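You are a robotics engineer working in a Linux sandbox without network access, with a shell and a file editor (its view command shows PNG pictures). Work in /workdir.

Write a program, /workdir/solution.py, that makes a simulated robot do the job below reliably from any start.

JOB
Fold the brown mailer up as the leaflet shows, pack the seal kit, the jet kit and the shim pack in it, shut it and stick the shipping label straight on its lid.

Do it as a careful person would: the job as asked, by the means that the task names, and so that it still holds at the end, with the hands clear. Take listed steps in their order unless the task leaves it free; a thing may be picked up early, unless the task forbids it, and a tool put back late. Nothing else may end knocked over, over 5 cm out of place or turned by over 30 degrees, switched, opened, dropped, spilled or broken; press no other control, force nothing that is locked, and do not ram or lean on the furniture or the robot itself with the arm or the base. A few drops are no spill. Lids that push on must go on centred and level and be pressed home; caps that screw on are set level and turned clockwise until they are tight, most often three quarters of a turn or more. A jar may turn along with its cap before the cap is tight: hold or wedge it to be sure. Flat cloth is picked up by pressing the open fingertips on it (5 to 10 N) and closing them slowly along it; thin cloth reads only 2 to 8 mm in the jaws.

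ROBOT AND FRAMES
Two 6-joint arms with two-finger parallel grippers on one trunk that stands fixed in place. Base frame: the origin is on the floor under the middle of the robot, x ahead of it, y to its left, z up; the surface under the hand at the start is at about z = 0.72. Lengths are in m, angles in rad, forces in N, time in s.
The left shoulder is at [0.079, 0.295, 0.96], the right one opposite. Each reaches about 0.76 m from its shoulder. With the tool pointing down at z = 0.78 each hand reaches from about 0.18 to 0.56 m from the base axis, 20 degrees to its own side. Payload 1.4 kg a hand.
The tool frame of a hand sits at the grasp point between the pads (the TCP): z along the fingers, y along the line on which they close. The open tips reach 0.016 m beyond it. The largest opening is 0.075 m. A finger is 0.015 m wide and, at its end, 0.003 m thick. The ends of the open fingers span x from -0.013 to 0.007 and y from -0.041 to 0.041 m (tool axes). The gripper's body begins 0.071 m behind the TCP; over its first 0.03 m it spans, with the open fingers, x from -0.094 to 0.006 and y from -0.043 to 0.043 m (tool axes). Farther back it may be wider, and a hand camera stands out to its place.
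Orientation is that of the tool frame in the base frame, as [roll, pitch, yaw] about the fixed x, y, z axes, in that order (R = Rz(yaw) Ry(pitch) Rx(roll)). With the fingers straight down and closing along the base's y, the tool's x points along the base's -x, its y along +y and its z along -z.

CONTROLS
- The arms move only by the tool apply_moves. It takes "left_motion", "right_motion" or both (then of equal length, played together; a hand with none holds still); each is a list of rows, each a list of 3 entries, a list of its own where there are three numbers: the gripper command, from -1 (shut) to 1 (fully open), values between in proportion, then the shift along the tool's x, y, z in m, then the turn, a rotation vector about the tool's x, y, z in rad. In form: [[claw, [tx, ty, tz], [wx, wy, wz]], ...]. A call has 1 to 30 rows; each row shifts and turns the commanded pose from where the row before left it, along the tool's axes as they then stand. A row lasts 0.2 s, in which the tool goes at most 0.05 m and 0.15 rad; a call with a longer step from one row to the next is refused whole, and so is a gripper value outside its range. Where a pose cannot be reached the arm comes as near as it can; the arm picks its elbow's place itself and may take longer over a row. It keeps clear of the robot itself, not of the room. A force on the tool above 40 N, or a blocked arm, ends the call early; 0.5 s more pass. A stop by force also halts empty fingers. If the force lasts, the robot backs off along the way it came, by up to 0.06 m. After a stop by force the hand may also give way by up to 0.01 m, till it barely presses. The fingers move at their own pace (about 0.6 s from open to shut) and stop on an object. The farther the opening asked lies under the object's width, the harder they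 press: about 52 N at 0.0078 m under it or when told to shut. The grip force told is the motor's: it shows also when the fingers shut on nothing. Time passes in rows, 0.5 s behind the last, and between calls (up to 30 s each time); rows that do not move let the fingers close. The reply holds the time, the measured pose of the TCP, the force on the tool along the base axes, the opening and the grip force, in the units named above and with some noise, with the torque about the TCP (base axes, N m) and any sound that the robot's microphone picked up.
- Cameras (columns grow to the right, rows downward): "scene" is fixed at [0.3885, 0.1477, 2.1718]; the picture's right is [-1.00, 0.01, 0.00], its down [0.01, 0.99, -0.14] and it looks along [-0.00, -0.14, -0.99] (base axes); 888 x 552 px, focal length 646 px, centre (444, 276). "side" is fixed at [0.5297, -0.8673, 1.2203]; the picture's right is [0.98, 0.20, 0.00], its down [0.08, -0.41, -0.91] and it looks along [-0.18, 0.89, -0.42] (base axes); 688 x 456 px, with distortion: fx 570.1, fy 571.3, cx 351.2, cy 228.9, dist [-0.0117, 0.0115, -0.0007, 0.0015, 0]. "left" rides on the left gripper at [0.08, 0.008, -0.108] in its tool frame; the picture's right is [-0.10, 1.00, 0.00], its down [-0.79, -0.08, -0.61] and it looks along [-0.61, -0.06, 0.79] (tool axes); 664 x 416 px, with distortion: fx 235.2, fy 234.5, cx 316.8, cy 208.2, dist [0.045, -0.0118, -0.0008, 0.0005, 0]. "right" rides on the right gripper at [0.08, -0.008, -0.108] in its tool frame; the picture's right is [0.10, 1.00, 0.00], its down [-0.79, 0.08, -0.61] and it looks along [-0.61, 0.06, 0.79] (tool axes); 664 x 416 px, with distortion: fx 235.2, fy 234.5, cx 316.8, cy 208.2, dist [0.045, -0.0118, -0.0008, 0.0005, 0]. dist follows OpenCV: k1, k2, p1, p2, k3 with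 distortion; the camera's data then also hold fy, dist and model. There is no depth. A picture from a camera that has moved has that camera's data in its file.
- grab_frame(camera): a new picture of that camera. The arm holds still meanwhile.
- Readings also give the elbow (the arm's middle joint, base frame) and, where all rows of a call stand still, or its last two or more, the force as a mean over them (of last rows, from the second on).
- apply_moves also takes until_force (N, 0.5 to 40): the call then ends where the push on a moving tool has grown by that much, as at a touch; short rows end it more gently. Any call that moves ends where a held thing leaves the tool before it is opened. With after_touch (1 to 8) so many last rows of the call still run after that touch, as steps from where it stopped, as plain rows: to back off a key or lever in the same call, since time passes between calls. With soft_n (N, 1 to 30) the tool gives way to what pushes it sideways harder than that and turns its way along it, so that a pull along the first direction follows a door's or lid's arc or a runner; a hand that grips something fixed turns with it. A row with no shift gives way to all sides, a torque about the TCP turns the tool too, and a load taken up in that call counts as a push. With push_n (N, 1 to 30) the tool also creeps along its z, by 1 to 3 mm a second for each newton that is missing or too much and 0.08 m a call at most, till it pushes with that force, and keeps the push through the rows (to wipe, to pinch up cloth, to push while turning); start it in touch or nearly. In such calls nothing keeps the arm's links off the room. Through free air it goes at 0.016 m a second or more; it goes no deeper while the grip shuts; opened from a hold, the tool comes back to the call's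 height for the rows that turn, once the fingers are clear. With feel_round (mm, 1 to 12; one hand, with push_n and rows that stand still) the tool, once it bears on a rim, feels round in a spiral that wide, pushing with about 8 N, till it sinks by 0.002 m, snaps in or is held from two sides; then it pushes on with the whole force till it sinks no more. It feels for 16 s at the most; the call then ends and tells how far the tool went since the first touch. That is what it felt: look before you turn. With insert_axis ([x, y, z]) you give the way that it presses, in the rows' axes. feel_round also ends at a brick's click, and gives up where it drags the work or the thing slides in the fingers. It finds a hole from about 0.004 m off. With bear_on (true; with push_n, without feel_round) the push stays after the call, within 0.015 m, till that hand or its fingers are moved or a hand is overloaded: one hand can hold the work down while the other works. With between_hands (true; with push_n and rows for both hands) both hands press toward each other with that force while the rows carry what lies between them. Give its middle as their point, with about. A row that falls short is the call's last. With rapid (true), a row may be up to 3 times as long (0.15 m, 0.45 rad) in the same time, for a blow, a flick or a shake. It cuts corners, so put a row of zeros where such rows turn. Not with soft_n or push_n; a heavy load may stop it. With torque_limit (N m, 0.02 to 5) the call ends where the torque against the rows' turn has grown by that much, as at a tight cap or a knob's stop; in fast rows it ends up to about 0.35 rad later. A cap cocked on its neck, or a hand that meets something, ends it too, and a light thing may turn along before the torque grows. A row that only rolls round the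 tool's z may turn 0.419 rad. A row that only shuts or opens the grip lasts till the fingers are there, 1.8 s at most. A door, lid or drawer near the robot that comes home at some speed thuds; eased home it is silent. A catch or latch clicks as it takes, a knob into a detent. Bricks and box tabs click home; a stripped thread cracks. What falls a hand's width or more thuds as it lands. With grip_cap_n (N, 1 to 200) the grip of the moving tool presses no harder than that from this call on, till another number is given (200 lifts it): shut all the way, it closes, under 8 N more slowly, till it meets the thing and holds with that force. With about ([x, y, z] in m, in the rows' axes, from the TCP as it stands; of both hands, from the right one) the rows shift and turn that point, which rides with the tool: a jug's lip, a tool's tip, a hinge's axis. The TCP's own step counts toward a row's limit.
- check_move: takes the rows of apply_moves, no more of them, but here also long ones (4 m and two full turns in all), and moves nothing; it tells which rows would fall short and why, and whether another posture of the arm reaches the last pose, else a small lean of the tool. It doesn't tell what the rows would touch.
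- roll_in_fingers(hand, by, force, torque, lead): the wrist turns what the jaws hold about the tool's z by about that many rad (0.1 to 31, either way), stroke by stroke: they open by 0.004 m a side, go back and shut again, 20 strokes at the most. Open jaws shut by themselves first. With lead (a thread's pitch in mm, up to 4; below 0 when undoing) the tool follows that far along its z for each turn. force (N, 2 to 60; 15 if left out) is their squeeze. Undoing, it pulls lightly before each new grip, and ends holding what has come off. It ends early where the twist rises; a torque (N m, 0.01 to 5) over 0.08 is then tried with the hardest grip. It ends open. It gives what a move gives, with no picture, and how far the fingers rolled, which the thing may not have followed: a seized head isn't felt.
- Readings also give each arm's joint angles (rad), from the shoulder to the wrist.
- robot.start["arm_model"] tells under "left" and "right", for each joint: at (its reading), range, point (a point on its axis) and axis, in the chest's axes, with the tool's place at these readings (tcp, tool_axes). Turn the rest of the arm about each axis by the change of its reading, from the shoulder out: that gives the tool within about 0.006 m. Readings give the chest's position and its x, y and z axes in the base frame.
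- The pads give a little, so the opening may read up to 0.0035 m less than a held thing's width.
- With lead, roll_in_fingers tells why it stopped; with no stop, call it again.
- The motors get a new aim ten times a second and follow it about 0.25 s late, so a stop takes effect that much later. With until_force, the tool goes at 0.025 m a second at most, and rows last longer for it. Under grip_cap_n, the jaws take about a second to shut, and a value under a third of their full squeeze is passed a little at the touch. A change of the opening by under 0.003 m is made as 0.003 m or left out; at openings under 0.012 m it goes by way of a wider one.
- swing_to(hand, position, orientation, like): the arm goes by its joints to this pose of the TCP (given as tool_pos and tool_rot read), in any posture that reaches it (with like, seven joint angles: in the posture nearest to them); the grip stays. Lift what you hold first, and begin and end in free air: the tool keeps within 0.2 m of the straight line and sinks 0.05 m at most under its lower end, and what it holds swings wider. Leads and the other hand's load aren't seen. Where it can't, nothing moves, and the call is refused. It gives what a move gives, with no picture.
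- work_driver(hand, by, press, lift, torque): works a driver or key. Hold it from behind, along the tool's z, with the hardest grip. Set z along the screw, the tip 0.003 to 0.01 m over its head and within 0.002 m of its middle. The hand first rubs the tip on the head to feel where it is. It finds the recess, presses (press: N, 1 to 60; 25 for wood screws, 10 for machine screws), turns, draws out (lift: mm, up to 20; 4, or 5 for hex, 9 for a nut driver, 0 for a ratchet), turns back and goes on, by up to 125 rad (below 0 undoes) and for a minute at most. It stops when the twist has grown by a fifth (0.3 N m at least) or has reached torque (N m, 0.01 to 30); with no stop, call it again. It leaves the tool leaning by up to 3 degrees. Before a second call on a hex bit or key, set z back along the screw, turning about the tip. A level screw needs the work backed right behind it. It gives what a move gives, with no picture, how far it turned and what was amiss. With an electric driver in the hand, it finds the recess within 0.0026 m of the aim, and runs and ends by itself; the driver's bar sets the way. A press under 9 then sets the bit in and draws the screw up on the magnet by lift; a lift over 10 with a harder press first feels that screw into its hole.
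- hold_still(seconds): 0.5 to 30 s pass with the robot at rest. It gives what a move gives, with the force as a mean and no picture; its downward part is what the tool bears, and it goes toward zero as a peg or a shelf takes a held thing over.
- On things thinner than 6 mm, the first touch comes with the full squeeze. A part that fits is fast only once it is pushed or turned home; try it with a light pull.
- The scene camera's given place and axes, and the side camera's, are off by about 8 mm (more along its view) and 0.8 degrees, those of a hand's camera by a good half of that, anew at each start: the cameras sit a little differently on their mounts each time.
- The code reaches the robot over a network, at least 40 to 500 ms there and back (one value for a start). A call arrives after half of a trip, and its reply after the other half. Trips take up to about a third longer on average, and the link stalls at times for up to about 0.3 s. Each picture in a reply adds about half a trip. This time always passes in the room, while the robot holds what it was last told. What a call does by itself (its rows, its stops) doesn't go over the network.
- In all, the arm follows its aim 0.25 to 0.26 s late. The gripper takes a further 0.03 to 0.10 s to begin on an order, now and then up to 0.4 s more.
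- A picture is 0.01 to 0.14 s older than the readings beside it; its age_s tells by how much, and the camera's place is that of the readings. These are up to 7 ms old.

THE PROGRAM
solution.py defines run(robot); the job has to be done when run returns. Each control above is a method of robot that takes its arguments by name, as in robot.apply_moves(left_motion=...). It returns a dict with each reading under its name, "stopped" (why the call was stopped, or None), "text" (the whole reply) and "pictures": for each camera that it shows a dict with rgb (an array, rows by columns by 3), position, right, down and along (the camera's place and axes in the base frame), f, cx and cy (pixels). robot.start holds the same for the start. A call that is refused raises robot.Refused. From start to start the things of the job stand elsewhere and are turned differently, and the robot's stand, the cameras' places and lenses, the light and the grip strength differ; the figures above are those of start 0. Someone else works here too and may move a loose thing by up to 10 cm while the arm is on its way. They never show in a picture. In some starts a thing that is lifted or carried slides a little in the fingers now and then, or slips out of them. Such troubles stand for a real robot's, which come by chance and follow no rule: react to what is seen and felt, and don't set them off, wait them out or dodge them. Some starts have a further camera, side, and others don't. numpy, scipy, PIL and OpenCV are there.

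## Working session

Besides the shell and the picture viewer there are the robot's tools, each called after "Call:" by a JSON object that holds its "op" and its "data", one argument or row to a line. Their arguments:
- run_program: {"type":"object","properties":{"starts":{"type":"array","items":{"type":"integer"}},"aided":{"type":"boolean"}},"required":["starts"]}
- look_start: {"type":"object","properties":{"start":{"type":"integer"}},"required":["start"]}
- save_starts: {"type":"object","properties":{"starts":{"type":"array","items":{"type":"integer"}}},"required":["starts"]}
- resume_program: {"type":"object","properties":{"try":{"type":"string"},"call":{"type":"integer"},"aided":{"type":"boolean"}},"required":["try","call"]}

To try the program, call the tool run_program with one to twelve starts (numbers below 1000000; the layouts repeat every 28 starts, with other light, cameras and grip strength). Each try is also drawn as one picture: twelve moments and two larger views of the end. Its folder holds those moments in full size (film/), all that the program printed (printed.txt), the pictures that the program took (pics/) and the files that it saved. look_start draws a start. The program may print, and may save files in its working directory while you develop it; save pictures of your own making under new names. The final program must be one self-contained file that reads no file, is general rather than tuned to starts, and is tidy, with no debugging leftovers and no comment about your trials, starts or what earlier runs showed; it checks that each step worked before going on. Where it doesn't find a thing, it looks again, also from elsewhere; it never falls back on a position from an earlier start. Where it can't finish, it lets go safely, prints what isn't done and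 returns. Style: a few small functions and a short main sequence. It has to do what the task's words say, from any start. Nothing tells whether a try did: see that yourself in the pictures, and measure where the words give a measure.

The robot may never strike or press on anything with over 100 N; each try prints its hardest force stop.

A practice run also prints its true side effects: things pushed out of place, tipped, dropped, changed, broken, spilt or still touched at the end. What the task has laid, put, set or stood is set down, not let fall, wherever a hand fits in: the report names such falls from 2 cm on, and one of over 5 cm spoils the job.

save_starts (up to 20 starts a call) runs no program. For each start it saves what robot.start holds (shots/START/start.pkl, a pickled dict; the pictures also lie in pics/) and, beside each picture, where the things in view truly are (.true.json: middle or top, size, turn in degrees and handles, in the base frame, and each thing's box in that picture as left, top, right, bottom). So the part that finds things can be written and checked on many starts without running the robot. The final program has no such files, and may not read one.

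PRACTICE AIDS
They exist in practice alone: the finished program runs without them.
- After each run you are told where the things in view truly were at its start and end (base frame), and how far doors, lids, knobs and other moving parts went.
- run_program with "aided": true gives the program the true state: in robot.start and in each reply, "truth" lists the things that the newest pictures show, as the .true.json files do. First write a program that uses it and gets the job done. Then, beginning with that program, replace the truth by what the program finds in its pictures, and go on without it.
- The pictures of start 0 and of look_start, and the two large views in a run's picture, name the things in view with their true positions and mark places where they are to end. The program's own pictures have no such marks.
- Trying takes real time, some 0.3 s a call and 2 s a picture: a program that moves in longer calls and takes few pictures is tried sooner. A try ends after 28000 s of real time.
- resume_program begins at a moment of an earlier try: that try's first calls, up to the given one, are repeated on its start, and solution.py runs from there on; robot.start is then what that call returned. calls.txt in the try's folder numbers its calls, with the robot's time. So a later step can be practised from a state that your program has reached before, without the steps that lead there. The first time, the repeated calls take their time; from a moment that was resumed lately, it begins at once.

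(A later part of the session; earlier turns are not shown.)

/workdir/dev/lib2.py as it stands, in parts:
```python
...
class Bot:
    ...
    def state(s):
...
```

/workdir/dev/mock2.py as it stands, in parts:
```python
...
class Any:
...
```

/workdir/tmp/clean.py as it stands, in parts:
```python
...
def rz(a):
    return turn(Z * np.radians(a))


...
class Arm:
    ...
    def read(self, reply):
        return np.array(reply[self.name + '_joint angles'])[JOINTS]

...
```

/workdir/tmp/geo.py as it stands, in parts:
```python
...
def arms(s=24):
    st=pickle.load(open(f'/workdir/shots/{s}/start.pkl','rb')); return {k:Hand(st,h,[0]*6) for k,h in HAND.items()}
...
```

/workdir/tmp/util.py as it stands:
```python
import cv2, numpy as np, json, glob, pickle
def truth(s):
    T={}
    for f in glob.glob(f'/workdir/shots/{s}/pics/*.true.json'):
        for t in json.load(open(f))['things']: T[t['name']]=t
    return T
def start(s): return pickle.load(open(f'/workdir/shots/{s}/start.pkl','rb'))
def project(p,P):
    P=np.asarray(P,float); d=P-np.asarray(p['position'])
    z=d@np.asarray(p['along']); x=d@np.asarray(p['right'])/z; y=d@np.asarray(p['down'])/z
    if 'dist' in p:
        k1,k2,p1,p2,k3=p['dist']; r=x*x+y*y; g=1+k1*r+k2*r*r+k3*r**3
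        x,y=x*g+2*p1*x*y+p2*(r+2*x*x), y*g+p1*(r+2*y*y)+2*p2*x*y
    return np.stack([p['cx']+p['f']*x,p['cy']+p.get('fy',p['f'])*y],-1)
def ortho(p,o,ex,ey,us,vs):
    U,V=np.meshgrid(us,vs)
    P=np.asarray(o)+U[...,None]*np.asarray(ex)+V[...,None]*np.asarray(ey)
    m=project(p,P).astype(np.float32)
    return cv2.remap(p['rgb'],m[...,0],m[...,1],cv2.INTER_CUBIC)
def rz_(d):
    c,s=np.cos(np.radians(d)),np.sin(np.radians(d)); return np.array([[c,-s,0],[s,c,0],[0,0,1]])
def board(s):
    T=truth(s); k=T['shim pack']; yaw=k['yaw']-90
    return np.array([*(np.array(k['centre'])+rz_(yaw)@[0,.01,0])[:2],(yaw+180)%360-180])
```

```bash
cd /workdir; cat dev/mock2.py; cat dev/mockall
```

```text
"""dry run of src/*.py with ideal perception: reach and clearances.  usage: mock2.py starts [first step] [flags]"""
import sys, os, glob, traceback, io, contextlib, collections
sys.path[:0]=['/workdir/tmp','/workdir/dev']
os.environ['OMP_NUM_THREADS']='1'; os.environ['OPENBLAS_NUM_THREADS']='1'
import numpy as np, cv2
import util
X0F=[(0,1),(0,1),(0,0),(0,0),(0,0),(0,0),(1,0),(2,0),(2,0),(2,0),(3,0),(4,0)]
X=np.load('/workdir/tmp/caps.npy')
def caps(arm,q,w):
    p,Rt,P,A=arm.chain(q); c5=p+Rt@[-.044,0,-.1663]
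    F5=np.c_[A[4],np.cross(A[5],A[4]),A[5]]; F4=np.c_[A[4],A[3],np.cross(A[4],A[3])]
    e=(P[3]-P[2]); e-=A[3]*(e@A[3]); e/=np.linalg.norm(e); F3=np.c_[e,A[3],np.cross(e,A[3])]
    e=(P[2]-P[1]); e-=A[3]*(e@A[3]); e/=np.linalg.norm(e); F2=np.c_[e,A[3],np.cross(e,A[3])]
    ce=P[2]+A[3]*((P[3]-P[2])@A[3]); Fr=[(Rt,p),(F5,c5),(F4,c5),(F3,P[3]),(F2,ce)]
    a=[];b=[];r=[]
    for (f,m),v in zip(X0F,X):
        R,p=Fr[f]
        for s in((1,-1) if m else (1,)):
            o=np.array([0,w/2*m,0]); k=np.array([1,s,1]); a.append(p+R@((v[:3]+o)*k)); b.append(p+R@((v[3:6]+o)*k)); r.append(v[6])
    return np.array(a),np.array(b),np.array(r)
def segd(a,b):
    p,d1=a[0][:,None],(a[1]-a[0])[:,None]; q,d2=b[0][None],(b[1]-b[0])[None]; r=p-q
    A=(d1*d1).sum(-1); E=(d2*d2).sum(-1); F=(d2*r).sum(-1); C=(d1*r).sum(-1); B=(d1*d2).sum(-1)
    s=np.clip((B*F-C*E)/(A*E-B*B+1e-12),0,1); t=np.clip((B*s+F)/E,0,1); s=np.clip((B*t-C)/A,0,1)
    return np.linalg.norm(r+s[...,None]*d1-t[...,None]*d2,axis=-1)-a[2][:,None]-b[2][None]
def slab(c):
    t=np.linspace(0,1,9)[:,None,None]; P=c[0]+(c[1]-c[0])*t; dx=P[...,0]-.15; dz=P[...,2]-.82
    return (np.where((dx<0)&(dz<0),np.maximum(dx,dz),np.hypot(np.maximum(dx,0),np.maximum(dz,0))).min(0)-c[2])[:-1]
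def box(x,y,h,d=.012):
    g=[np.linspace(a,b,max(2,int((b-a)/d)+1)) for a,b in(x,y,h)]; P=np.stack(np.meshgrid(*g),-1).reshape(-1,3)
    return P[np.any([(P[:,i]==g[i][0])|(P[:,i]==g[i][-1]) for i in range(3)],0)]*[1,1,-1]
RIG={'body':np.r_[box((-.094,.006),(-.043,.043),(.087,.11)),box((-.075,-.015),(-.03,.03),(.11,.16))],'cam':np.r_[box((.068,.098),(-.022,.022),(.122,.152)),box((-.01,.07),(-.01,.01),(.135,.15))]}
_H={}
def hand(w):
    w=round(w,3)
    if w not in _H:
        o={'tip':[],'fing':[]}
        for h in np.arange(0,.086,.005):
            t=np.interp(h,[0,.025,.07],[.003,.007,.023]); x0=np.interp(h,[0,.055,.072,.085],[-.008,-.062,-.105,-.105])
            for x in np.linspace(x0,.004,int((.004-x0)/.008)+2):
                for y in(w/2,min(w/2+t,.046)): o['tip' if h<.026 else 'fing']+=[(x,y,-h),(x,-y,-h)]
        _H[w]={**{k:np.array(v) for k,v in o.items()},**RIG}
    return _H[w]
def cloud(arm,q,w):
    p,R=arm.tip(q); out={k:p+P@R.T for k,P in hand(w).items()}
    A,B,r=caps(arm,q+arm.offset,w); out['wrist']=np.concatenate([A[8:13]+(B[8:13]-A[8:13])*t for t in np.linspace(0,1,7)])
    return out
def pdist(P,R,t,O):
    Q=(P-t)@R; O=O[:,:2]; E=np.roll(O,-1,0)-O
    D=Q[:,None,:2]-O[None]; s=np.clip((D*E).sum(-1)/(E*E).sum(-1),0,1); d=np.linalg.norm(D-s[...,None]*E,axis=-1).min(1)
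    c=E[:,0]*D[...,1]-E[:,1]*D[...,0]; ins=(c>=0).all(1)|(c<=0).all(1)
    return np.hypot(np.where(ins,0,d),Q[:,2])-.00135
ab=lambda n:''.join(w[0] for w in n.split()) if ' ' in n else n
class Any:
    __lt__=__gt__=lambda s,o:True
    def __sub__(s,o): return 0
    def __add__(s,o): return .02
LINES=[f'{os.path.basename(f)[0]}{i+1}' for f in sorted(glob.glob('/workdir/src/*.py')) for i,_ in enumerate(open(f))]
def mock(n,card=False,show=None,hook=None,setup=False):
    g={'__name__':'sol'}; exec(compile(''.join(open(f).read() for f in sorted(glob.glob('/workdir/src/*.py'))),'sol','exec'),g)
    st=util.start(n); T=util.truth(n); rz,place=g['rz'],g['place']; warn=collections.OrderedDict(); cur=['']
    lab=T['shipping label']; W={'board':util.board(n),'label':np.array([*lab['centre'][:2],(lab['yaw']+180)%180-90])}
    rel={k:np.array([*(rz(-W['board'][2])@(np.array([*T[k]['centre'][:2],0])-[*W['board'][:2],0]))[:2],T[k]['yaw']-W['board'][2]]) for k in g['KITS']}
    packed={}
    class Robot:
        class Refused(Exception): pass
        start=st; t=0; n=0; pics=0
        def rep(m):
            r=dict(st,stopped=None,text='')
            for a in bot.arms.values(): r[a.name+'_joint angles']=np.insert(a.q,2,0)
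            return r
        def apply_moves(m,**k):
            m.t+=.2*len(k.get('left_motion') or k.get('right_motion'))+.8; m.n+=1
            for h in('left','right'):
                for row in k.get(h+'_motion') or []: assert np.linalg.norm(row[1])<=.05 and np.linalg.norm(row[2])<=.15 and -1<=row[0]<=1,row
            return m.rep()
        def check_move(m,**k): m.n+=1; return m.rep()
        def grab_frame(m,camera): m.t+=.4; m.pics+=1; return st
        def hold_still(m,seconds): m.t+=seconds; return m.rep()
    robot=Robot(); Bot=g['Bot']; bot=Bot(robot); realview=bot.view(); V=g['View']
    Bot.width=lambda b,s:Any()
    def view(b,s=None): robot.grab_frame(''); return realview
    Bot.view=view
    m=T['brown mailer']; pose0=np.array([*m['centre'][:2],m['yaw']])
    g['search']=lambda *a,**k:(pose0,1); g['mount_shift']=lambda v:np.zeros(3); g['fit']=lambda v,state,*a:(state,[99]); g['track']=lambda v,state,*a:state
    def board(): 
        if 'board' in bot.things: W['board']=bot.things['board']
        return W['board']
    g['find_board']=g['board_under_kits']=lambda *a:board()
    def kitpose(k):
        if k in packed: return np.array([*place((packed[k],0,0),bot.pose)[:2],bot.pose[2]+90])
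        return np.array([*place((*rel[k][:2],0),board())[:2],(rel[k][2]+board()[2]+90)%180-90])
    g['find_kit']=lambda v,k,*a:kitpose(k)
    g['find_label']=lambda v,near,span,height=None:W['label'] if height is None else np.array(near)
    def wrapf(name,after):
        f=g[name]
        def h(*a,**k):
            r=f(*a,**k); after(*a,**k); return r
        g[name]=h
    wrapf('stow_kit',lambda b,kit,d:packed.update({kit:g['SLOTS'][kit]}))
    def pushed(b,s,hinge,out,*a):
        d=rz(b.state['yaw'])@out*-.018; b.state['x']+=d[0]; b.state['y']+=d[1]
    wrapf('straddle',pushed)
    def note(key,val):
        k=(cur[0],key); warn[k]=min(warn.get(k,(999,)),val)
    def where():
        fs=[f for f in traceback.extract_stack() if f.filename=='sol' and f.name not in('go','move','run','until','<lambda>','<listcomp>','<genexpr>')]
        return f'{fs[-1].name}:{LINES[fs[-1].lineno-1]}' if fs else '-'
    def watch(plans):
        n=max(map(len,plans.values())); wh=where(); gaps={s:a.gap for s,a in bot.arms.items()}
        o,M=g['frame'](bot.pose); F=g['panel_frames'](bot.state)
        obst={'feeder':(W['label'],(-.022,.097),(-.06,.06),.075),'board':(board(),(-.12,.12),(-.065,.065),.028)}
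        for i in range(n):
            row={s:plans[s][min(i,len(plans[s])-1)] if s in plans else (a.q,a.told,a.gap) for s,a in bot.arms.items()}
            c={s:caps(a,row[s][1],gaps[s]) for s,a in bot.arms.items()}; D=segd(c[1],c[-1])
            if D.min()<.012: note((wh,'arms'),(round(D.min()*1000),f'{i}/{n}',*map(int,np.unravel_index(D.argmin(),D.shape))))
            for s in plans:
                if i>=len(plans[s]): continue
                D=slab(c[s])
                if D.min()<.034: note((wh,'slab'),(round(D.min()*1000),s,f'{i}/{n}',int(D.argmin())))
                if i%2 and i<len(plans[s])-1: continue
                C=cloud(bot.arms[s],row[s][0],max(row[s][2],.003))
                for k,P in C.items():
                    mg=.033*(k=='wrist')
                    for name,(p,xs,ys,top) in obst.items():
                        if name=='board' and k in('tip','fing') and wh.split(':')[0] in('slide_board','fetch_kit','stow_kit'): continue
                        Q=(P-[*p[:2],.72])@rz(p[2]); d=np.linalg.norm(np.maximum(np.maximum([xs[0],ys[0],0]-Q,Q-[xs[1],ys[1],top]),0),axis=1).min()-mg
                        if d<.008 and not(name=='feeder' and k=='tip' and 'peel' in wh): note((wh,name),(round(d*1000),s,k,f'{i}/{n}'))
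                    if k!='tip' and P[:,2].min()-mg<.724: note((wh,'table'),(round((P[:,2].min()-mg-.72)*1000),s,k,f'{i}/{n}'))
                    if card:
                        Q=(P-o)@M
                        for name,(R,t) in F.items():
                            if k=='tip' and abs(R[2,2])>.99: continue
                            d=pdist(Q,R,t,g['PANELS'][name][3]).min()-mg
                            if d<.003: note((wh,ab(name)),(round(d*1000),s,k,f'{i}/{n}'))
    go=Bot.go
    def go2(b,ways,poses=(),**k):
        try: plans={s:b.arms[s].plan([w.seen_from(dict(poses).get(s,b.pose)) for w in ways[s]]) for s in ways}
        except g['Upset'] as e:
            raise g['GiveUp'](f'{e} at {where()} pose {b.pose.round(3)}')
        watch(plans)
        if hook: hook(b,plans,where(),g)
        for s,p in plans.items():
            b.arms[s].rows(p)
        n=max(map(len,plans.values())); robot.t+=.2*n+.8*((n+29)//30); robot.n+=(n+29)//30; b.reply=robot.rep()
    Bot.go=go2
    can=Bot.can
    def can2(b,s,ways,pose):
        a=b.arms[s]
        try: plan=a.plan([w.seen_from(pose) for w in ways])
        except g['Upset']: return False
        other=caps(b.arms[-s],b.arms[-s].told,b.arms[-s].gap)
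        for r in plan:
            c=caps(a,r[1],a.gap)
            if slab(c).min()<.03 or segd(c,other).min()<0: return False
        return True
    Bot.can=can2
    if setup: return g,bot,warn,W
    out=[]; times=[]
    for i,(name,step) in enumerate(g['STEPS']):
        cur[0]=i
        try: step(bot)
        except Exception as e:
            out.append(f'  !! step {i} {name}: {e!r} '+('' if isinstance(e,g['GiveUp']) else traceback.format_exc()[-600:])); break
        times.append(round(robot.t))
        if show: print(i,name,round(robot.t),robot.n,bot.pose.round(3))
    print(f'start {n}: t={robot.t:.0f} calls={robot.n} pics={robot.pics} line={bot.line:.3f} front={g["table_front"](bot):.2f}')
    for (i,(wh,what)),v in warn.items(): print(f'  {i} {wh} {what}',*v)
    print(*out,sep='\n',end='\n'*bool(out)); sys.stdout.flush()

def scan(expr,folds,xs,ys,n=24,card=False,yaw=-90,pre='',obst=False):
    g,bot,warn,W=mock(n,card,setup=True); g['size_up'](bot); g['bot']=bot; g['util']=util
    if not obst: W['label']=np.array([2.,2,0]); bot.things['board']=np.array([2.,2,0])
    import copy; arms=copy.deepcopy(bot.arms); st=dict(bot.state)
    for y in ys:
        for x in xs:
            bot.arms=copy.deepcopy(arms); bot.state={**st,**folds,'x':x,'y':y,'yaw':yaw}; bot.line=y; err=''
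            try:
                bot.look(); exec(pre,g); warn.clear(); exec(expr,g)
            except Exception as e: err='!! '+str(e)[:70]
            print(x,y,err,'; '.join(f"{wh.split(':')[-1]} {what} {' '.join(map(str,v))}" for (i,(wh,what)),v in warn.items()))
if __name__=='__main__':
    for n in (range(28) if sys.argv[1]=='all' else eval(f'[{sys.argv[1]}]')): mock(n,'card' in sys.argv,'show' in sys.argv)
#!/bin/bash
cd /workdir; (python dev/mock2.py "*range(14)" $@ > tmp/m1.txt & python dev/mock2.py "*range(14,28)" $@ > tmp/m2.txt; wait); cat tmp/m1.txt tmp/m2.txt | awk '/^start/{s=$2; t=t" "s $3; next}{print s, $0}END{print t}' | cut -c1-400 | sort -k2,2n -k3,3 -s
```

```bash
cd /workdir; python - <<'E'
s=open('dev/mock2.py').read()
s=s.replace("""class Any:
    __lt__=__gt__=lambda s,o:True
    def __sub__(s,o): return 0
    def __add__(s,o): return .02
""","""class Any(float):
    __lt__=__gt__=lambda s,o:True
    def __sub__(s,o): return 0
    def __add__(s,o): return .02
""").replace("Bot.width=lambda b,s:Any()","Bot.width=lambda b,s:Any(b.arms[s].gap)")
s=s.replace("d=rz(b.state['yaw'])@out*-.018","d=rz(b.state['yaw'])@out*-.008")
open('dev/mock2.py','w').write(s)
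E
python dev/mock2.py 24,18,6 2>&1 | tail -18
```

```text
start 24: t=788 calls=249 pics=116 line=0.032 front=0.17
start 18: t=773 calls=245 pics=113 line=-0.040 front=0.27
  9 roll_side:g244 board 6 -1 body 16/25
start 6: t=793 calls=249 pics=116 line=0.063 front=0.21
```

Call:
{"op": "run_program", "data": {
  "starts": [24,3,18,13,25,23],
  "aided": true
}}

```text
start 24: the program ran to its end; ended at 406 s after 211 calls; force stops 0; side effects: none; picture: runs/075_start24/film.png
truly, at the start (base frame, m): brown mailer middle [0.377, -0.019, 0.721], turned -99.0 degrees; seal kit middle [0.435, 0.419, 0.74], turned -98.0 degrees; brown mailer inside top [0.381, -0.02, 0.723], turned -99.0 degrees; jet kit middle [0.593, 0.397, 0.74], turned -98.0 degrees; shim pack middle [0.514, 0.408, 0.74], turned -98.0 degrees; shipping label middle [0.529, -0.328, 0.795], turned -68.0 degrees; label feeder middle [0.564, -0.314, 0.757], turned -68.0 degrees; brown mailer right inner wall middle [0.344, -0.233, 0.721], turned to 0.0 degrees (shut 90.0, open 0.0); brown mailer right wall top middle [0.35, -0.195, 0.721], turned to 0.0 degrees (shut 90.0, open 0.0); brown mailer right outer wall middle [0.356, -0.157, 0.721], turned to 0.0 degrees (shut 90.0, open 0.0); brown mailer right back ear middle [0.452, -0.16, 0.721], turned to 0.0 degrees (shut 90.0, open 0.0); brown mailer right lid wing middle [0.55, -0.166, 0.721], turned to 0.0 degrees (shut 90.0, open 0.0); brown mailer right front ear middle [0.263, -0.131, 0.721], turned to -0.0 degrees (shut 90.0, open 0.0); parts order board middle [0.512, 0.398, 0.734], turned 172.0 degrees; brown mailer left inner wall middle [0.41, 0.194, 0.721], turned to 0.0 degrees (shut 90.0, open 0.0)
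truly, at the end (base frame, m): brown mailer middle [0.484, 0.044, 0.722], turned -91.0 degrees; seal kit middle [0.402, 0.453, 0.74], turned -100.0 degrees; brown mailer inside top [0.488, 0.044, 0.723], turned -91.0 degrees; jet kit middle [0.56, 0.425, 0.74], turned -100.0 degrees; shim pack middle [0.481, 0.439, 0.74], turned -100.0 degrees; shipping label middle [0.529, -0.328, 0.795], turned -68.0 degrees; brown mailer right inner wall middle [0.478, -0.168, 0.737], turned to 25.6 degrees (shut 90.0, open 0.0); brown mailer left inner wall middle [0.489, 0.258, 0.734], turned to 20.2 degrees (shut 90.0, open 0.0); brown mailer left wall top middle [0.488, 0.222, 0.722], turned to 0.5 degrees (shut 90.0, open 0.0); brown mailer right wall top middle [0.479, -0.134, 0.722], turned to 0.1 degrees (shut 90.0, open 0.0); brown mailer left outer wall middle [0.487, 0.183, 0.722], turned to 0.0 degrees (shut 90.0, open 0.0); brown mailer left front ear middle [0.392, 0.174, 0.726], turned to 0.1 degrees (shut 90.0, open 0.0); brown mailer right outer wall middle [0.48, -0.095, 0.722], turned to 0.0 degrees (shut 90.0, open 0.0); brown mailer right front ear middle [0.385, -0.081, 0.726], turned to 0.0 degrees (shut 90.0, open 0.0); brown mailer left back ear middle [0.559, 0.142, 0.764], turned to 90.3 degrees (shut 90.0, open 0.0); brown mailer right back ear middle [0.554, -0.057, 0.764], turned to 92.0 degrees (shut 90.0, open 0.0)
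truly, parts that move: brown mailer right inner wall turns from 90 (shut) to 0 (open) degrees: 0 at the start, 0 to 59.7 on the way, 25.6 at the end; brown mailer right wall top turns from 90 (shut) to 0 (open) degrees: 0 at the start, -0.2 to 5.5 on the way, 0.1 at the end; brown mailer right outer wall turns from 90 (shut) to 0 (open) degrees: 0 at the start, -0.1 to 0.4 on the way, 0 at the end; brown mailer right back ear turns from 90 (shut) to 0 (open) degrees: 0 at the start, 0 to 172 on the way, 92 at the end; brown mailer right lid wing turns from 90 (shut) to 0 (open) degrees: 0 at the start, 0 to 0 on the way, 0 at the end; brown mailer right front ear turns from 90 (shut) to 0 (open) degrees: -0 at the start, -0 to 0.1 on the way, 0 at the end; brown mailer left inner wall turns from 90 (shut) to 0 (open) degrees: 0 at the start, 0 to 50 on the way, 20.2 at the end; brown mailer left wall top turns from 90 (shut) to 0 (open) degrees: 0 at the start, -0.3 to 1.6 on the way, 0.5 at the end
FAILED step 6 the front wall does not stay up 207 397

start 3: the program ran to its end; ended at 492 s after 229 calls; force stops 0; side effects: post board was pushed out of place; picture: runs/075_start3/film.png
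truly, at the start (base frame, m): brown mailer middle [0.275, -0.105, 0.721], turned -89.0 degrees; seal kit middle [0.385, 0.393, 0.74], turned 178.0 degrees; brown mailer inside top [0.279, -0.105, 0.723], turned -89.0 degrees; jet kit middle [0.379, 0.233, 0.74], turned 178.0 degrees; shim pack middle [0.382, 0.313, 0.74], turned 178.0 degrees; shipping label middle [0.471, -0.33, 0.795], turned -95.0 degrees; brown mailer left inner wall middle [0.271, 0.111, 0.721], turned to 0.0 degrees (shut 90.0, open 0.0); parts order board middle [0.372, 0.314, 0.734], turned 88.0 degrees; brown mailer back wall middle [0.372, -0.103, 0.721], turned to -0.0 degrees (shut 90.0, open 0.0); brown mailer left wall top middle [0.272, 0.073, 0.721], turned to 0.0 degrees (shut 90.0, open 0.0); brown mailer left back ear middle [0.368, 0.025, 0.721], turned to 0.0 degrees (shut 90.0, open 0.0); brown mailer left outer wall middle [0.273, 0.034, 0.721], turned to 0.0 degrees (shut 90.0, open 0.0); brown mailer front wall middle [0.179, -0.107, 0.721], turned to 0.0 degrees (shut 90.0, open 0.0); brown mailer right back ear middle [0.373, -0.23, 0.721], turned to 0.0 degrees (shut 90.0, open 0.0); brown mailer right outer wall middle [0.278, -0.244, 0.721], turned to 0.0 degrees (shut 90.0, open 0.0); brown mailer lid middle [0.468, -0.101, 0.721], turned to -0.0 degrees (shut 90.0, open 0.0)
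truly, at the end (base frame, m): brown mailer middle [0.336, 0.005, 0.722], turned -82.0 degrees; seal kit middle [0.375, 0.48, 0.74], turned -124.0 degrees; brown mailer inside top [0.34, 0.005, 0.723], turned -82.0 degrees; jet kit middle [0.507, 0.39, 0.74], turned -124.0 degrees; shim pack middle [0.441, 0.435, 0.74], turned -124.0 degrees; shipping label middle [0.471, -0.33, 0.795], turned -95.0 degrees; brown mailer left inner wall middle [0.307, 0.216, 0.736], turned to 24.6 degrees (shut 90.0, open 0.0); brown mailer right inner wall middle [0.364, -0.207, 0.735], turned to 23.2 degrees (shut 90.0, open 0.0); brown mailer right front ear middle [0.299, -0.101, 0.764], turned to 89.0 degrees (shut 90.0, open 0.0); brown mailer left back ear middle [0.395, 0.114, 0.764], turned to 90.0 degrees (shut 90.0, open 0.0); brown mailer left wall top middle [0.312, 0.181, 0.722], turned to -0.1 degrees (shut 90.0, open 0.0); brown mailer right wall top middle [0.36, -0.172, 0.722], turned to 0.3 degrees (shut 90.0, open 0.0); brown mailer left lid wing middle [0.488, 0.145, 0.796], turned to 0.0 degrees (shut 90.0, open 0.0); brown mailer left outer wall middle [0.317, 0.143, 0.722], turned to 0.0 degrees (shut 90.0, open 0.0); brown mailer left front ear middle [0.244, 0.121, 0.753], turned to -0.1 degrees (shut 90.0, open 0.0); brown mailer right outer wall middle [0.354, -0.133, 0.721], turned to -0.0 degrees (shut 90.0, open 0.0)
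truly, parts that move: brown mailer left inner wall turns from 90 (shut) to 0 (open) degrees: 0 at the start, 0 to 57.4 on the way, 24.6 at the end; brown mailer back wall turns from 90 (shut) to 0 (open) degrees: -0 at the start, -0 to 92.2 on the way, 35.2 at the end; brown mailer left wall top turns from 90 (shut) to 0 (open) degrees: 0 at the start, -0.1 to 7 on the way, -0.1 at the end; brown mailer left back ear turns from 90 (shut) to 0 (open) degrees: 0 at the start, 0 to 172 on the way, 90 at the end; brown mailer left outer wall turns from 90 (shut) to 0 (open) degrees: 0 at the start, 0 to 1.4 on the way, 0 at the end; brown mailer front wall turns from 90 (shut) to 0 (open) degrees: 0 at the start, 0 to 128.4 on the way, 65.6 at the end; brown mailer right back ear turns from 90 (shut) to 0 (open) degrees: 0 at the start, 0 to 172 on the way, 90.5 at the end; brown mailer right outer wall turns from 90 (shut) to 0 (open) degrees: 0 at the start, -0.1 to 0.1 on the way, -0 at the end
FAILED step 7 the left front ear does not fold 225 484

start 18: the program ran to its end; ended at 676 s after 276 calls; force stops 0; side effects: post board was pushed out of place; picture: runs/075_start18/film.png
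truly, at the start (base frame, m): brown mailer middle [0.414, -0.129, 0.721], turned -58.0 degrees; seal kit middle [0.602, 0.241, 0.74], turned 95.0 degrees; brown mailer inside top [0.418, -0.127, 0.723], turned -58.0 degrees; jet kit middle [0.442, 0.226, 0.74], turned 95.0 degrees; shim pack middle [0.522, 0.234, 0.74], turned 95.0 degrees; shipping label middle [0.57, -0.438, 0.795], turned -74.0 degrees; brown mailer left inner wall middle [0.301, 0.055, 0.721], turned to 0.0 degrees (shut 90.0, open 0.0); brown mailer left wall top middle [0.321, 0.022, 0.721], turned to 0.0 degrees (shut 90.0, open 0.0); brown mailer left outer wall middle [0.341, -0.011, 0.721], turned to 0.0 degrees (shut 90.0, open 0.0); brown mailer left back ear middle [0.429, 0.03, 0.721], turned to 0.0 degrees (shut 90.0, open 0.0); brown mailer left front ear middle [0.266, -0.071, 0.721], turned to -0.0 degrees (shut 90.0, open 0.0); brown mailer left lid wing middle [0.516, 0.073, 0.721], turned to 0.0 degrees (shut 90.0, open 0.0); brown mailer back wall middle [0.497, -0.078, 0.721], turned to -0.0 degrees (shut 90.0, open 0.0); parts order board middle [0.521, 0.243, 0.734], turned 5.0 degrees; brown mailer front wall middle [0.332, -0.18, 0.721], turned to 0.0 degrees (shut 90.0, open 0.0); brown mailer lid middle [0.578, -0.028, 0.721], turned to -0.0 degrees (shut 90.0, open 0.0)
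truly, at the end (base frame, m): brown mailer middle [0.409, -0.033, 0.721], turned -94.0 degrees; seal kit middle [0.547, 0.311, 0.74], turned 80.0 degrees; brown mailer inside top [0.413, -0.033, 0.723], turned -94.0 degrees; jet kit middle [0.389, 0.34, 0.74], turned 80.0 degrees; shim pack middle [0.468, 0.326, 0.74], turned 80.0 degrees; shipping label middle [0.57, -0.438, 0.795], turned -74.0 degrees; brown mailer left inner wall middle [0.421, 0.131, 0.774], turned to 74.4 degrees (shut 90.0, open 0.0); brown mailer right inner wall middle [0.394, -0.245, 0.737], turned to 24.2 degrees (shut 90.0, open 0.0); brown mailer left wall top middle [0.422, 0.142, 0.739], turned to 25.0 degrees (shut 90.0, open 0.0); brown mailer left front ear middle [0.371, 0.074, 0.762], turned to 81.9 degrees (shut 90.0, open 0.0); brown mailer right wall top middle [0.396, -0.21, 0.722], turned to 0.3 degrees (shut 90.0, open 0.0); brown mailer right back ear middle [0.472, -0.139, 0.765], turned to 87.3 degrees (shut 90.0, open 0.0); brown mailer right front ear middle [0.356, -0.135, 0.762], turned to 77.9 degrees (shut 90.0, open 0.0); brown mailer left outer wall middle [0.419, 0.105, 0.729], turned to 12.8 degrees (shut 90.0, open 0.0); brown mailer right lid wing middle [0.562, -0.163, 0.806], turned to 0.0 degrees (shut 90.0, open 0.0); brown mailer left back ear middle [0.486, 0.061, 0.765], turned to 92.5 degrees (shut 90.0, open 0.0)
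truly, parts that move: brown mailer left inner wall turns from 90 (shut) to 0 (open) degrees: 0 at the start, 0 to 130.5 on the way, 74.4 at the end; brown mailer left wall top turns from 90 (shut) to 0 (open) degrees: 0 at the start, -0.4 to 50.6 on the way, 25 at the end; brown mailer left outer wall turns from 90 (shut) to 0 (open) degrees: 0 at the start, 0 to 92 on the way, 12.8 at the end; brown mailer left back ear turns from 90 (shut) to 0 (open) degrees: 0 at the start, 0 to 172 on the way, 92.5 at the end; brown mailer left front ear turns from 90 (shut) to 0 (open) degrees: -0 at the start, -0.1 to 164.3 on the way, 81.9 at the end; brown mailer left lid wing turns from 90 (shut) to 0 (open) degrees: 0 at the start, 0 to 0.1 on the way, 0.1 at the end; brown mailer back wall turns from 90 (shut) to 0 (open) degrees: -0 at the start, -0.3 to 92.2 on the way, 87.3 at the end; brown mailer front wall turns from 90 (shut) to 0 (open) degrees: 0 at the start, 0 to 131.4 on the way, 72.7 at the end
FAILED step 9 the left side does not lock 272 666

start 13: the program ran to its end; ended at 519 s after 244 calls; force stops 1, the hardest at 40 N; side effects: post board was pushed out of place; picture: runs/075_start13/film.png
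truly, at the start (base frame, m): brown mailer middle [0.332, 0.057, 0.721], turned -73.0 degrees; seal kit middle [0.541, 0.374, 0.74], turned 94.0 degrees; brown mailer inside top [0.336, 0.058, 0.723], turned -73.0 degrees; jet kit middle [0.381, 0.364, 0.74], turned 94.0 degrees; shim pack middle [0.461, 0.369, 0.74], turned 94.0 degrees; shipping label middle [0.431, -0.324, 0.795], turned -87.0 degrees; brown mailer front wall middle [0.239, 0.029, 0.721], turned to 0.0 degrees (shut 90.0, open 0.0); brown mailer right front ear middle [0.277, -0.093, 0.721], turned to -0.0 degrees (shut 90.0, open 0.0); brown mailer right outer wall middle [0.372, -0.076, 0.721], turned to 0.0 degrees (shut 90.0, open 0.0); brown mailer left inner wall middle [0.27, 0.264, 0.721], turned to 0.0 degrees (shut 90.0, open 0.0); parts order board middle [0.46, 0.379, 0.734], turned 4.0 degrees; brown mailer right wall top middle [0.383, -0.114, 0.721], turned to 0.0 degrees (shut 90.0, open 0.0); brown mailer left wall top middle [0.281, 0.227, 0.721], turned to 0.0 degrees (shut 90.0, open 0.0); brown mailer left front ear middle [0.203, 0.152, 0.721], turned to -0.0 degrees (shut 90.0, open 0.0); brown mailer back wall middle [0.425, 0.085, 0.721], turned to -0.0 degrees (shut 90.0, open 0.0); brown mailer left back ear middle [0.387, 0.206, 0.721], turned to 0.0 degrees (shut 90.0, open 0.0)
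truly, at the end (base frame, m): brown mailer middle [0.441, 0.025, 0.722], turned -107.0 degrees; seal kit middle [0.518, 0.426, 0.74], turned 92.0 degrees; brown mailer inside top [0.445, 0.024, 0.723], turned -107.0 degrees; jet kit middle [0.359, 0.419, 0.74], turned 92.0 degrees; shim pack middle [0.438, 0.422, 0.74], turned 92.0 degrees; shipping label middle [0.431, -0.324, 0.795], turned -87.0 degrees; brown mailer left inner wall middle [0.479, 0.145, 0.808], turned to 66.5 degrees (shut 90.0, open 0.0); brown mailer left wall top middle [0.486, 0.167, 0.78], turned to 16.2 degrees (shut 90.0, open 0.0); brown mailer right inner wall middle [0.378, -0.178, 0.737], turned to 25.7 degrees (shut 90.0, open 0.0); brown mailer right lid wing middle [0.559, -0.136, 0.808], turned to 0.0 degrees (shut 90.0, open 0.0); brown mailer left front ear middle [0.425, 0.134, 0.763], turned to 90.9 degrees (shut 90.0, open 0.0); brown mailer right back ear middle [0.476, -0.097, 0.764], turned to 77.2 degrees (shut 90.0, open 0.0); label feeder middle [0.469, -0.322, 0.757], turned -87.0 degrees; brown mailer left outer wall middle [0.479, 0.145, 0.749], turned to 51.0 degrees (shut 90.0, open 0.0); brown mailer right wall top middle [0.389, -0.145, 0.722], turned to 0.2 degrees (shut 90.0, open 0.0); brown mailer right front ear middle [0.362, -0.064, 0.763], turned to 71.7 degrees (shut 90.0, open 0.0)
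truly, parts that move: brown mailer front wall turns from 90 (shut) to 0 (open) degrees: 0 at the start, 0 to 128.4 on the way, 69.3 at the end; brown mailer right front ear turns from 90 (shut) to 0 (open) degrees: -0 at the start, -0.6 to 162.3 on the way, 71.7 at the end; brown mailer right outer wall turns from 90 (shut) to 0 (open) degrees: 0 at the start, -0.1 to 0.7 on the way, 0 at the end; brown mailer left inner wall turns from 90 (shut) to 0 (open) degrees: 0 at the start, 0 to 111.9 on the way, 66.5 at the end; brown mailer right wall top turns from 90 (shut) to 0 (open) degrees: 0 at the start, -0.2 to 4.2 on the way, 0.2 at the end; brown mailer left wall top turns from 90 (shut) to 0 (open) degrees: 0 at the start, 0 to 32.7 on the way, 16.2 at the end; brown mailer left front ear turns from 90 (shut) to 0 (open) degrees: -0 at the start, -0.6 to 164.3 on the way, 90.9 at the end; brown mailer back wall turns from 90 (shut) to 0 (open) degrees: -0 at the start, -0 to 92.2 on the way, 41.5 at the end
FAILED step 9 the left side does not lock 240 511

start 25: the program ran to its end; ended at 506 s after 246 calls; force stops 2, the hardest at 197 N; side effects: post board was pushed out of place; picture: runs/075_start25/film.png
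truly, at the start (base frame, m): brown mailer middle [0.3, 0.018, 0.721], turned -87.0 degrees; seal kit middle [0.405, 0.431, 0.74], turned -115.0 degrees; brown mailer inside top [0.304, 0.018, 0.723], turned -87.0 degrees; jet kit middle [0.551, 0.365, 0.74], turned -115.0 degrees; shim pack middle [0.478, 0.398, 0.74], turned -115.0 degrees; shipping label middle [0.469, -0.25, 0.795], turned -76.0 degrees; brown mailer front wall middle [0.203, 0.013, 0.721], turned to 0.0 degrees (shut 90.0, open 0.0); brown mailer back wall middle [0.397, 0.023, 0.721], turned to -0.0 degrees (shut 90.0, open 0.0); brown mailer right outer wall middle [0.307, -0.121, 0.721], turned to 0.0 degrees (shut 90.0, open 0.0); brown mailer right front ear middle [0.211, -0.114, 0.721], turned to -0.0 degrees (shut 90.0, open 0.0); brown mailer left outer wall middle [0.292, 0.157, 0.721], turned to 0.0 degrees (shut 90.0, open 0.0); brown mailer left front ear middle [0.197, 0.141, 0.721], turned to -0.0 degrees (shut 90.0, open 0.0); brown mailer right wall top middle [0.309, -0.159, 0.721], turned to 0.0 degrees (shut 90.0, open 0.0); brown mailer right back ear middle [0.402, -0.104, 0.721], turned to 0.0 degrees (shut 90.0, open 0.0); brown mailer left back ear middle [0.389, 0.151, 0.721], turned to 0.0 degrees (shut 90.0, open 0.0); brown mailer left wall top middle [0.29, 0.196, 0.721], turned to 0.0 degrees (shut 90.0, open 0.0)
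truly, at the end (base frame, m): brown mailer middle [0.428, 0.082, 0.757], turned -99.0 degrees; seal kit middle [0.404, 0.526, 0.74], turned -116.0 degrees; brown mailer inside top [0.432, 0.081, 0.756], turned -99.0 degrees; jet kit middle [0.548, 0.455, 0.74], turned -116.0 degrees; shim pack middle [0.476, 0.49, 0.74], turned -116.0 degrees; shipping label middle [0.469, -0.25, 0.795], turned -76.0 degrees; brown mailer left wall top middle [0.484, 0.224, 0.804], turned to 24.0 degrees (shut 90.0, open 0.0); brown mailer right inner wall middle [0.407, -0.129, 0.773], turned to 28.0 degrees (shut 90.0, open 0.0); brown mailer left inner wall middle [0.492, 0.194, 0.822], turned to 72.8 degrees (shut 90.0, open 0.0); brown mailer left front ear middle [0.43, 0.183, 0.816], turned to 89.4 degrees (shut 90.0, open 0.0); brown mailer right front ear middle [0.399, -0.019, 0.817], turned to 82.3 degrees (shut 90.0, open 0.0); brown mailer right wall top middle [0.402, -0.094, 0.758], turned to 0.7 degrees (shut 90.0, open 0.0); brown mailer left outer wall middle [0.463, 0.204, 0.779], turned to 50.7 degrees (shut 90.0, open 0.0); brown mailer right outer wall middle [0.408, -0.056, 0.758], turned to 0.9 degrees (shut 90.0, open 0.0); label feeder middle [0.506, -0.241, 0.757], turned -76.0 degrees; brown mailer right back ear middle [0.492, -0.032, 0.754], turned to 85.1 degrees (shut 90.0, open 0.0)
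truly, parts that move: brown mailer front wall turns from 90 (shut) to 0 (open) degrees: 0 at the start, 0 to 135.9 on the way, 72.5 at the end; brown mailer back wall turns from 90 (shut) to 0 (open) degrees: -0 at the start, -0.2 to 92.2 on the way, 82.8 at the end; brown mailer right outer wall turns from 90 (shut) to 0 (open) degrees: 0 at the start, -0.3 to 0.9 on the way, 0.9 at the end; brown mailer right front ear turns from 90 (shut) to 0 (open) degrees: -0 at the start, -1.7 to 160.8 on the way, 82.3 at the end; brown mailer left outer wall turns from 90 (shut) to 0 (open) degrees: 0 at the start, 0 to 91.8 on the way, 50.7 at the end; brown mailer left front ear turns from 90 (shut) to 0 (open) degrees: -0 at the start, -1.7 to 164.7 on the way, 89.4 at the end; brown mailer right wall top turns from 90 (shut) to 0 (open) degrees: 0 at the start, -0.2 to 5.5 on the way, 0.7 at the end; brown mailer right back ear turns from 90 (shut) to 0 (open) degrees: 0 at the start, 0 to 172 on the way, 85.1 at the end
FAILED step 9 the left side does not lock 242 497

start 23: the program ran to its end; ended at 568 s after 289 calls; force stops 2, the hardest at 52 N; side effects: post board was pushed out of place; picture: runs/075_start23/film.png
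truly, at the start (base frame, m): brown mailer middle [0.308, -0.122, 0.721], turned -122.0 degrees; seal kit middle [0.404, 0.297, 0.74], turned -140.0 degrees; brown mailer inside top [0.312, -0.124, 0.723], turned -122.0 degrees; jet kit middle [0.508, 0.175, 0.74], turned -140.0 degrees; shim pack middle [0.456, 0.236, 0.74], turned -140.0 degrees; shipping label middle [0.407, -0.502, 0.795], turned -70.0 degrees; brown mailer front wall middle [0.226, -0.071, 0.721], turned to 0.0 degrees (shut 90.0, open 0.0); brown mailer back wall middle [0.391, -0.173, 0.721], turned to -0.0 degrees (shut 90.0, open 0.0); brown mailer right outer wall middle [0.235, -0.241, 0.721], turned to 0.0 degrees (shut 90.0, open 0.0); brown mailer right front ear middle [0.16, -0.181, 0.721], turned to -0.0 degrees (shut 90.0, open 0.0); brown mailer right back ear middle [0.322, -0.281, 0.721], turned to 0.0 degrees (shut 90.0, open 0.0); brown mailer left outer wall middle [0.381, -0.004, 0.721], turned to 0.0 degrees (shut 90.0, open 0.0); brown mailer right wall top middle [0.215, -0.274, 0.721], turned to 0.0 degrees (shut 90.0, open 0.0); brown mailer left front ear middle [0.294, 0.037, 0.721], turned to -0.0 degrees (shut 90.0, open 0.0); brown mailer left back ear middle [0.457, -0.064, 0.721], turned to 0.0 degrees (shut 90.0, open 0.0); brown mailer left wall top middle [0.402, 0.029, 0.721], turned to 0.0 degrees (shut 90.0, open 0.0)
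truly, at the end (base frame, m): brown mailer middle [0.361, -0.046, 0.722], turned -90.0 degrees; seal kit middle [0.38, 0.361, 0.74], turned -100.0 degrees; brown mailer inside top [0.365, -0.046, 0.723], turned -90.0 degrees; jet kit middle [0.541, 0.339, 0.74], turned -98.0 degrees; shim pack middle [0.461, 0.35, 0.74], turned -98.0 degrees; shipping label middle [0.407, -0.502, 0.795], turned -70.0 degrees; brown mailer right inner wall middle [0.361, -0.259, 0.736], turned to 23.4 degrees (shut 90.0, open 0.0); brown mailer left inner wall middle [0.361, 0.168, 0.734], turned to 20.0 degrees (shut 90.0, open 0.0); brown mailer right front ear middle [0.289, -0.174, 0.754], turned to -1.0 degrees (shut 90.0, open 0.0); brown mailer right wall top middle [0.361, -0.224, 0.722], turned to 0.1 degrees (shut 90.0, open 0.0); brown mailer left front ear middle [0.29, 0.082, 0.754], turned to -1.0 degrees (shut 90.0, open 0.0); brown mailer left wall top middle [0.361, 0.132, 0.722], turned to 0.2 degrees (shut 90.0, open 0.0); brown mailer right back ear middle [0.435, -0.146, 0.764], turned to 91.0 degrees (shut 90.0, open 0.0); brown mailer right outer wall middle [0.361, -0.185, 0.722], turned to 0.0 degrees (shut 90.0, open 0.0); brown mailer left back ear middle [0.435, 0.054, 0.764], turned to 90.1 degrees (shut 90.0, open 0.0); brown mailer left outer wall middle [0.361, 0.093, 0.721], turned to -0.0 degrees (shut 90.0, open 0.0)
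truly, parts that move: brown mailer front wall turns from 90 (shut) to 0 (open) degrees: 0 at the start, 0 to 132.9 on the way, 73.9 at the end; brown mailer back wall turns from 90 (shut) to 0 (open) degrees: -0 at the start, -0 to 92.2 on the way, 34.4 at the end; brown mailer right outer wall turns from 90 (shut) to 0 (open) degrees: 0 at the start, 0 to 0.6 on the way, 0 at the end; brown mailer right front ear turns from 90 (shut) to 0 (open) degrees: -0 at the start, -1.1 to 0.2 on the way, -1 at the end; brown mailer right back ear turns from 90 (shut) to 0 (open) degrees: 0 at the start, 0 to 172 on the way, 91 at the end; brown mailer left outer wall turns from 90 (shut) to 0 (open) degrees: 0 at the start, 0 to 0.5 on the way, -0 at the end; brown mailer right wall top turns from 90 (shut) to 0 (open) degrees: 0 at the start, -0.1 to 5.4 on the way, 0.1 at the end; brown mailer left front ear turns from 90 (shut) to 0 (open) degrees: -0 at the start, -1.1 to 0.1 on the way, -1 at the end
FAILED step 6 the front wall does not stay up 285 560
```

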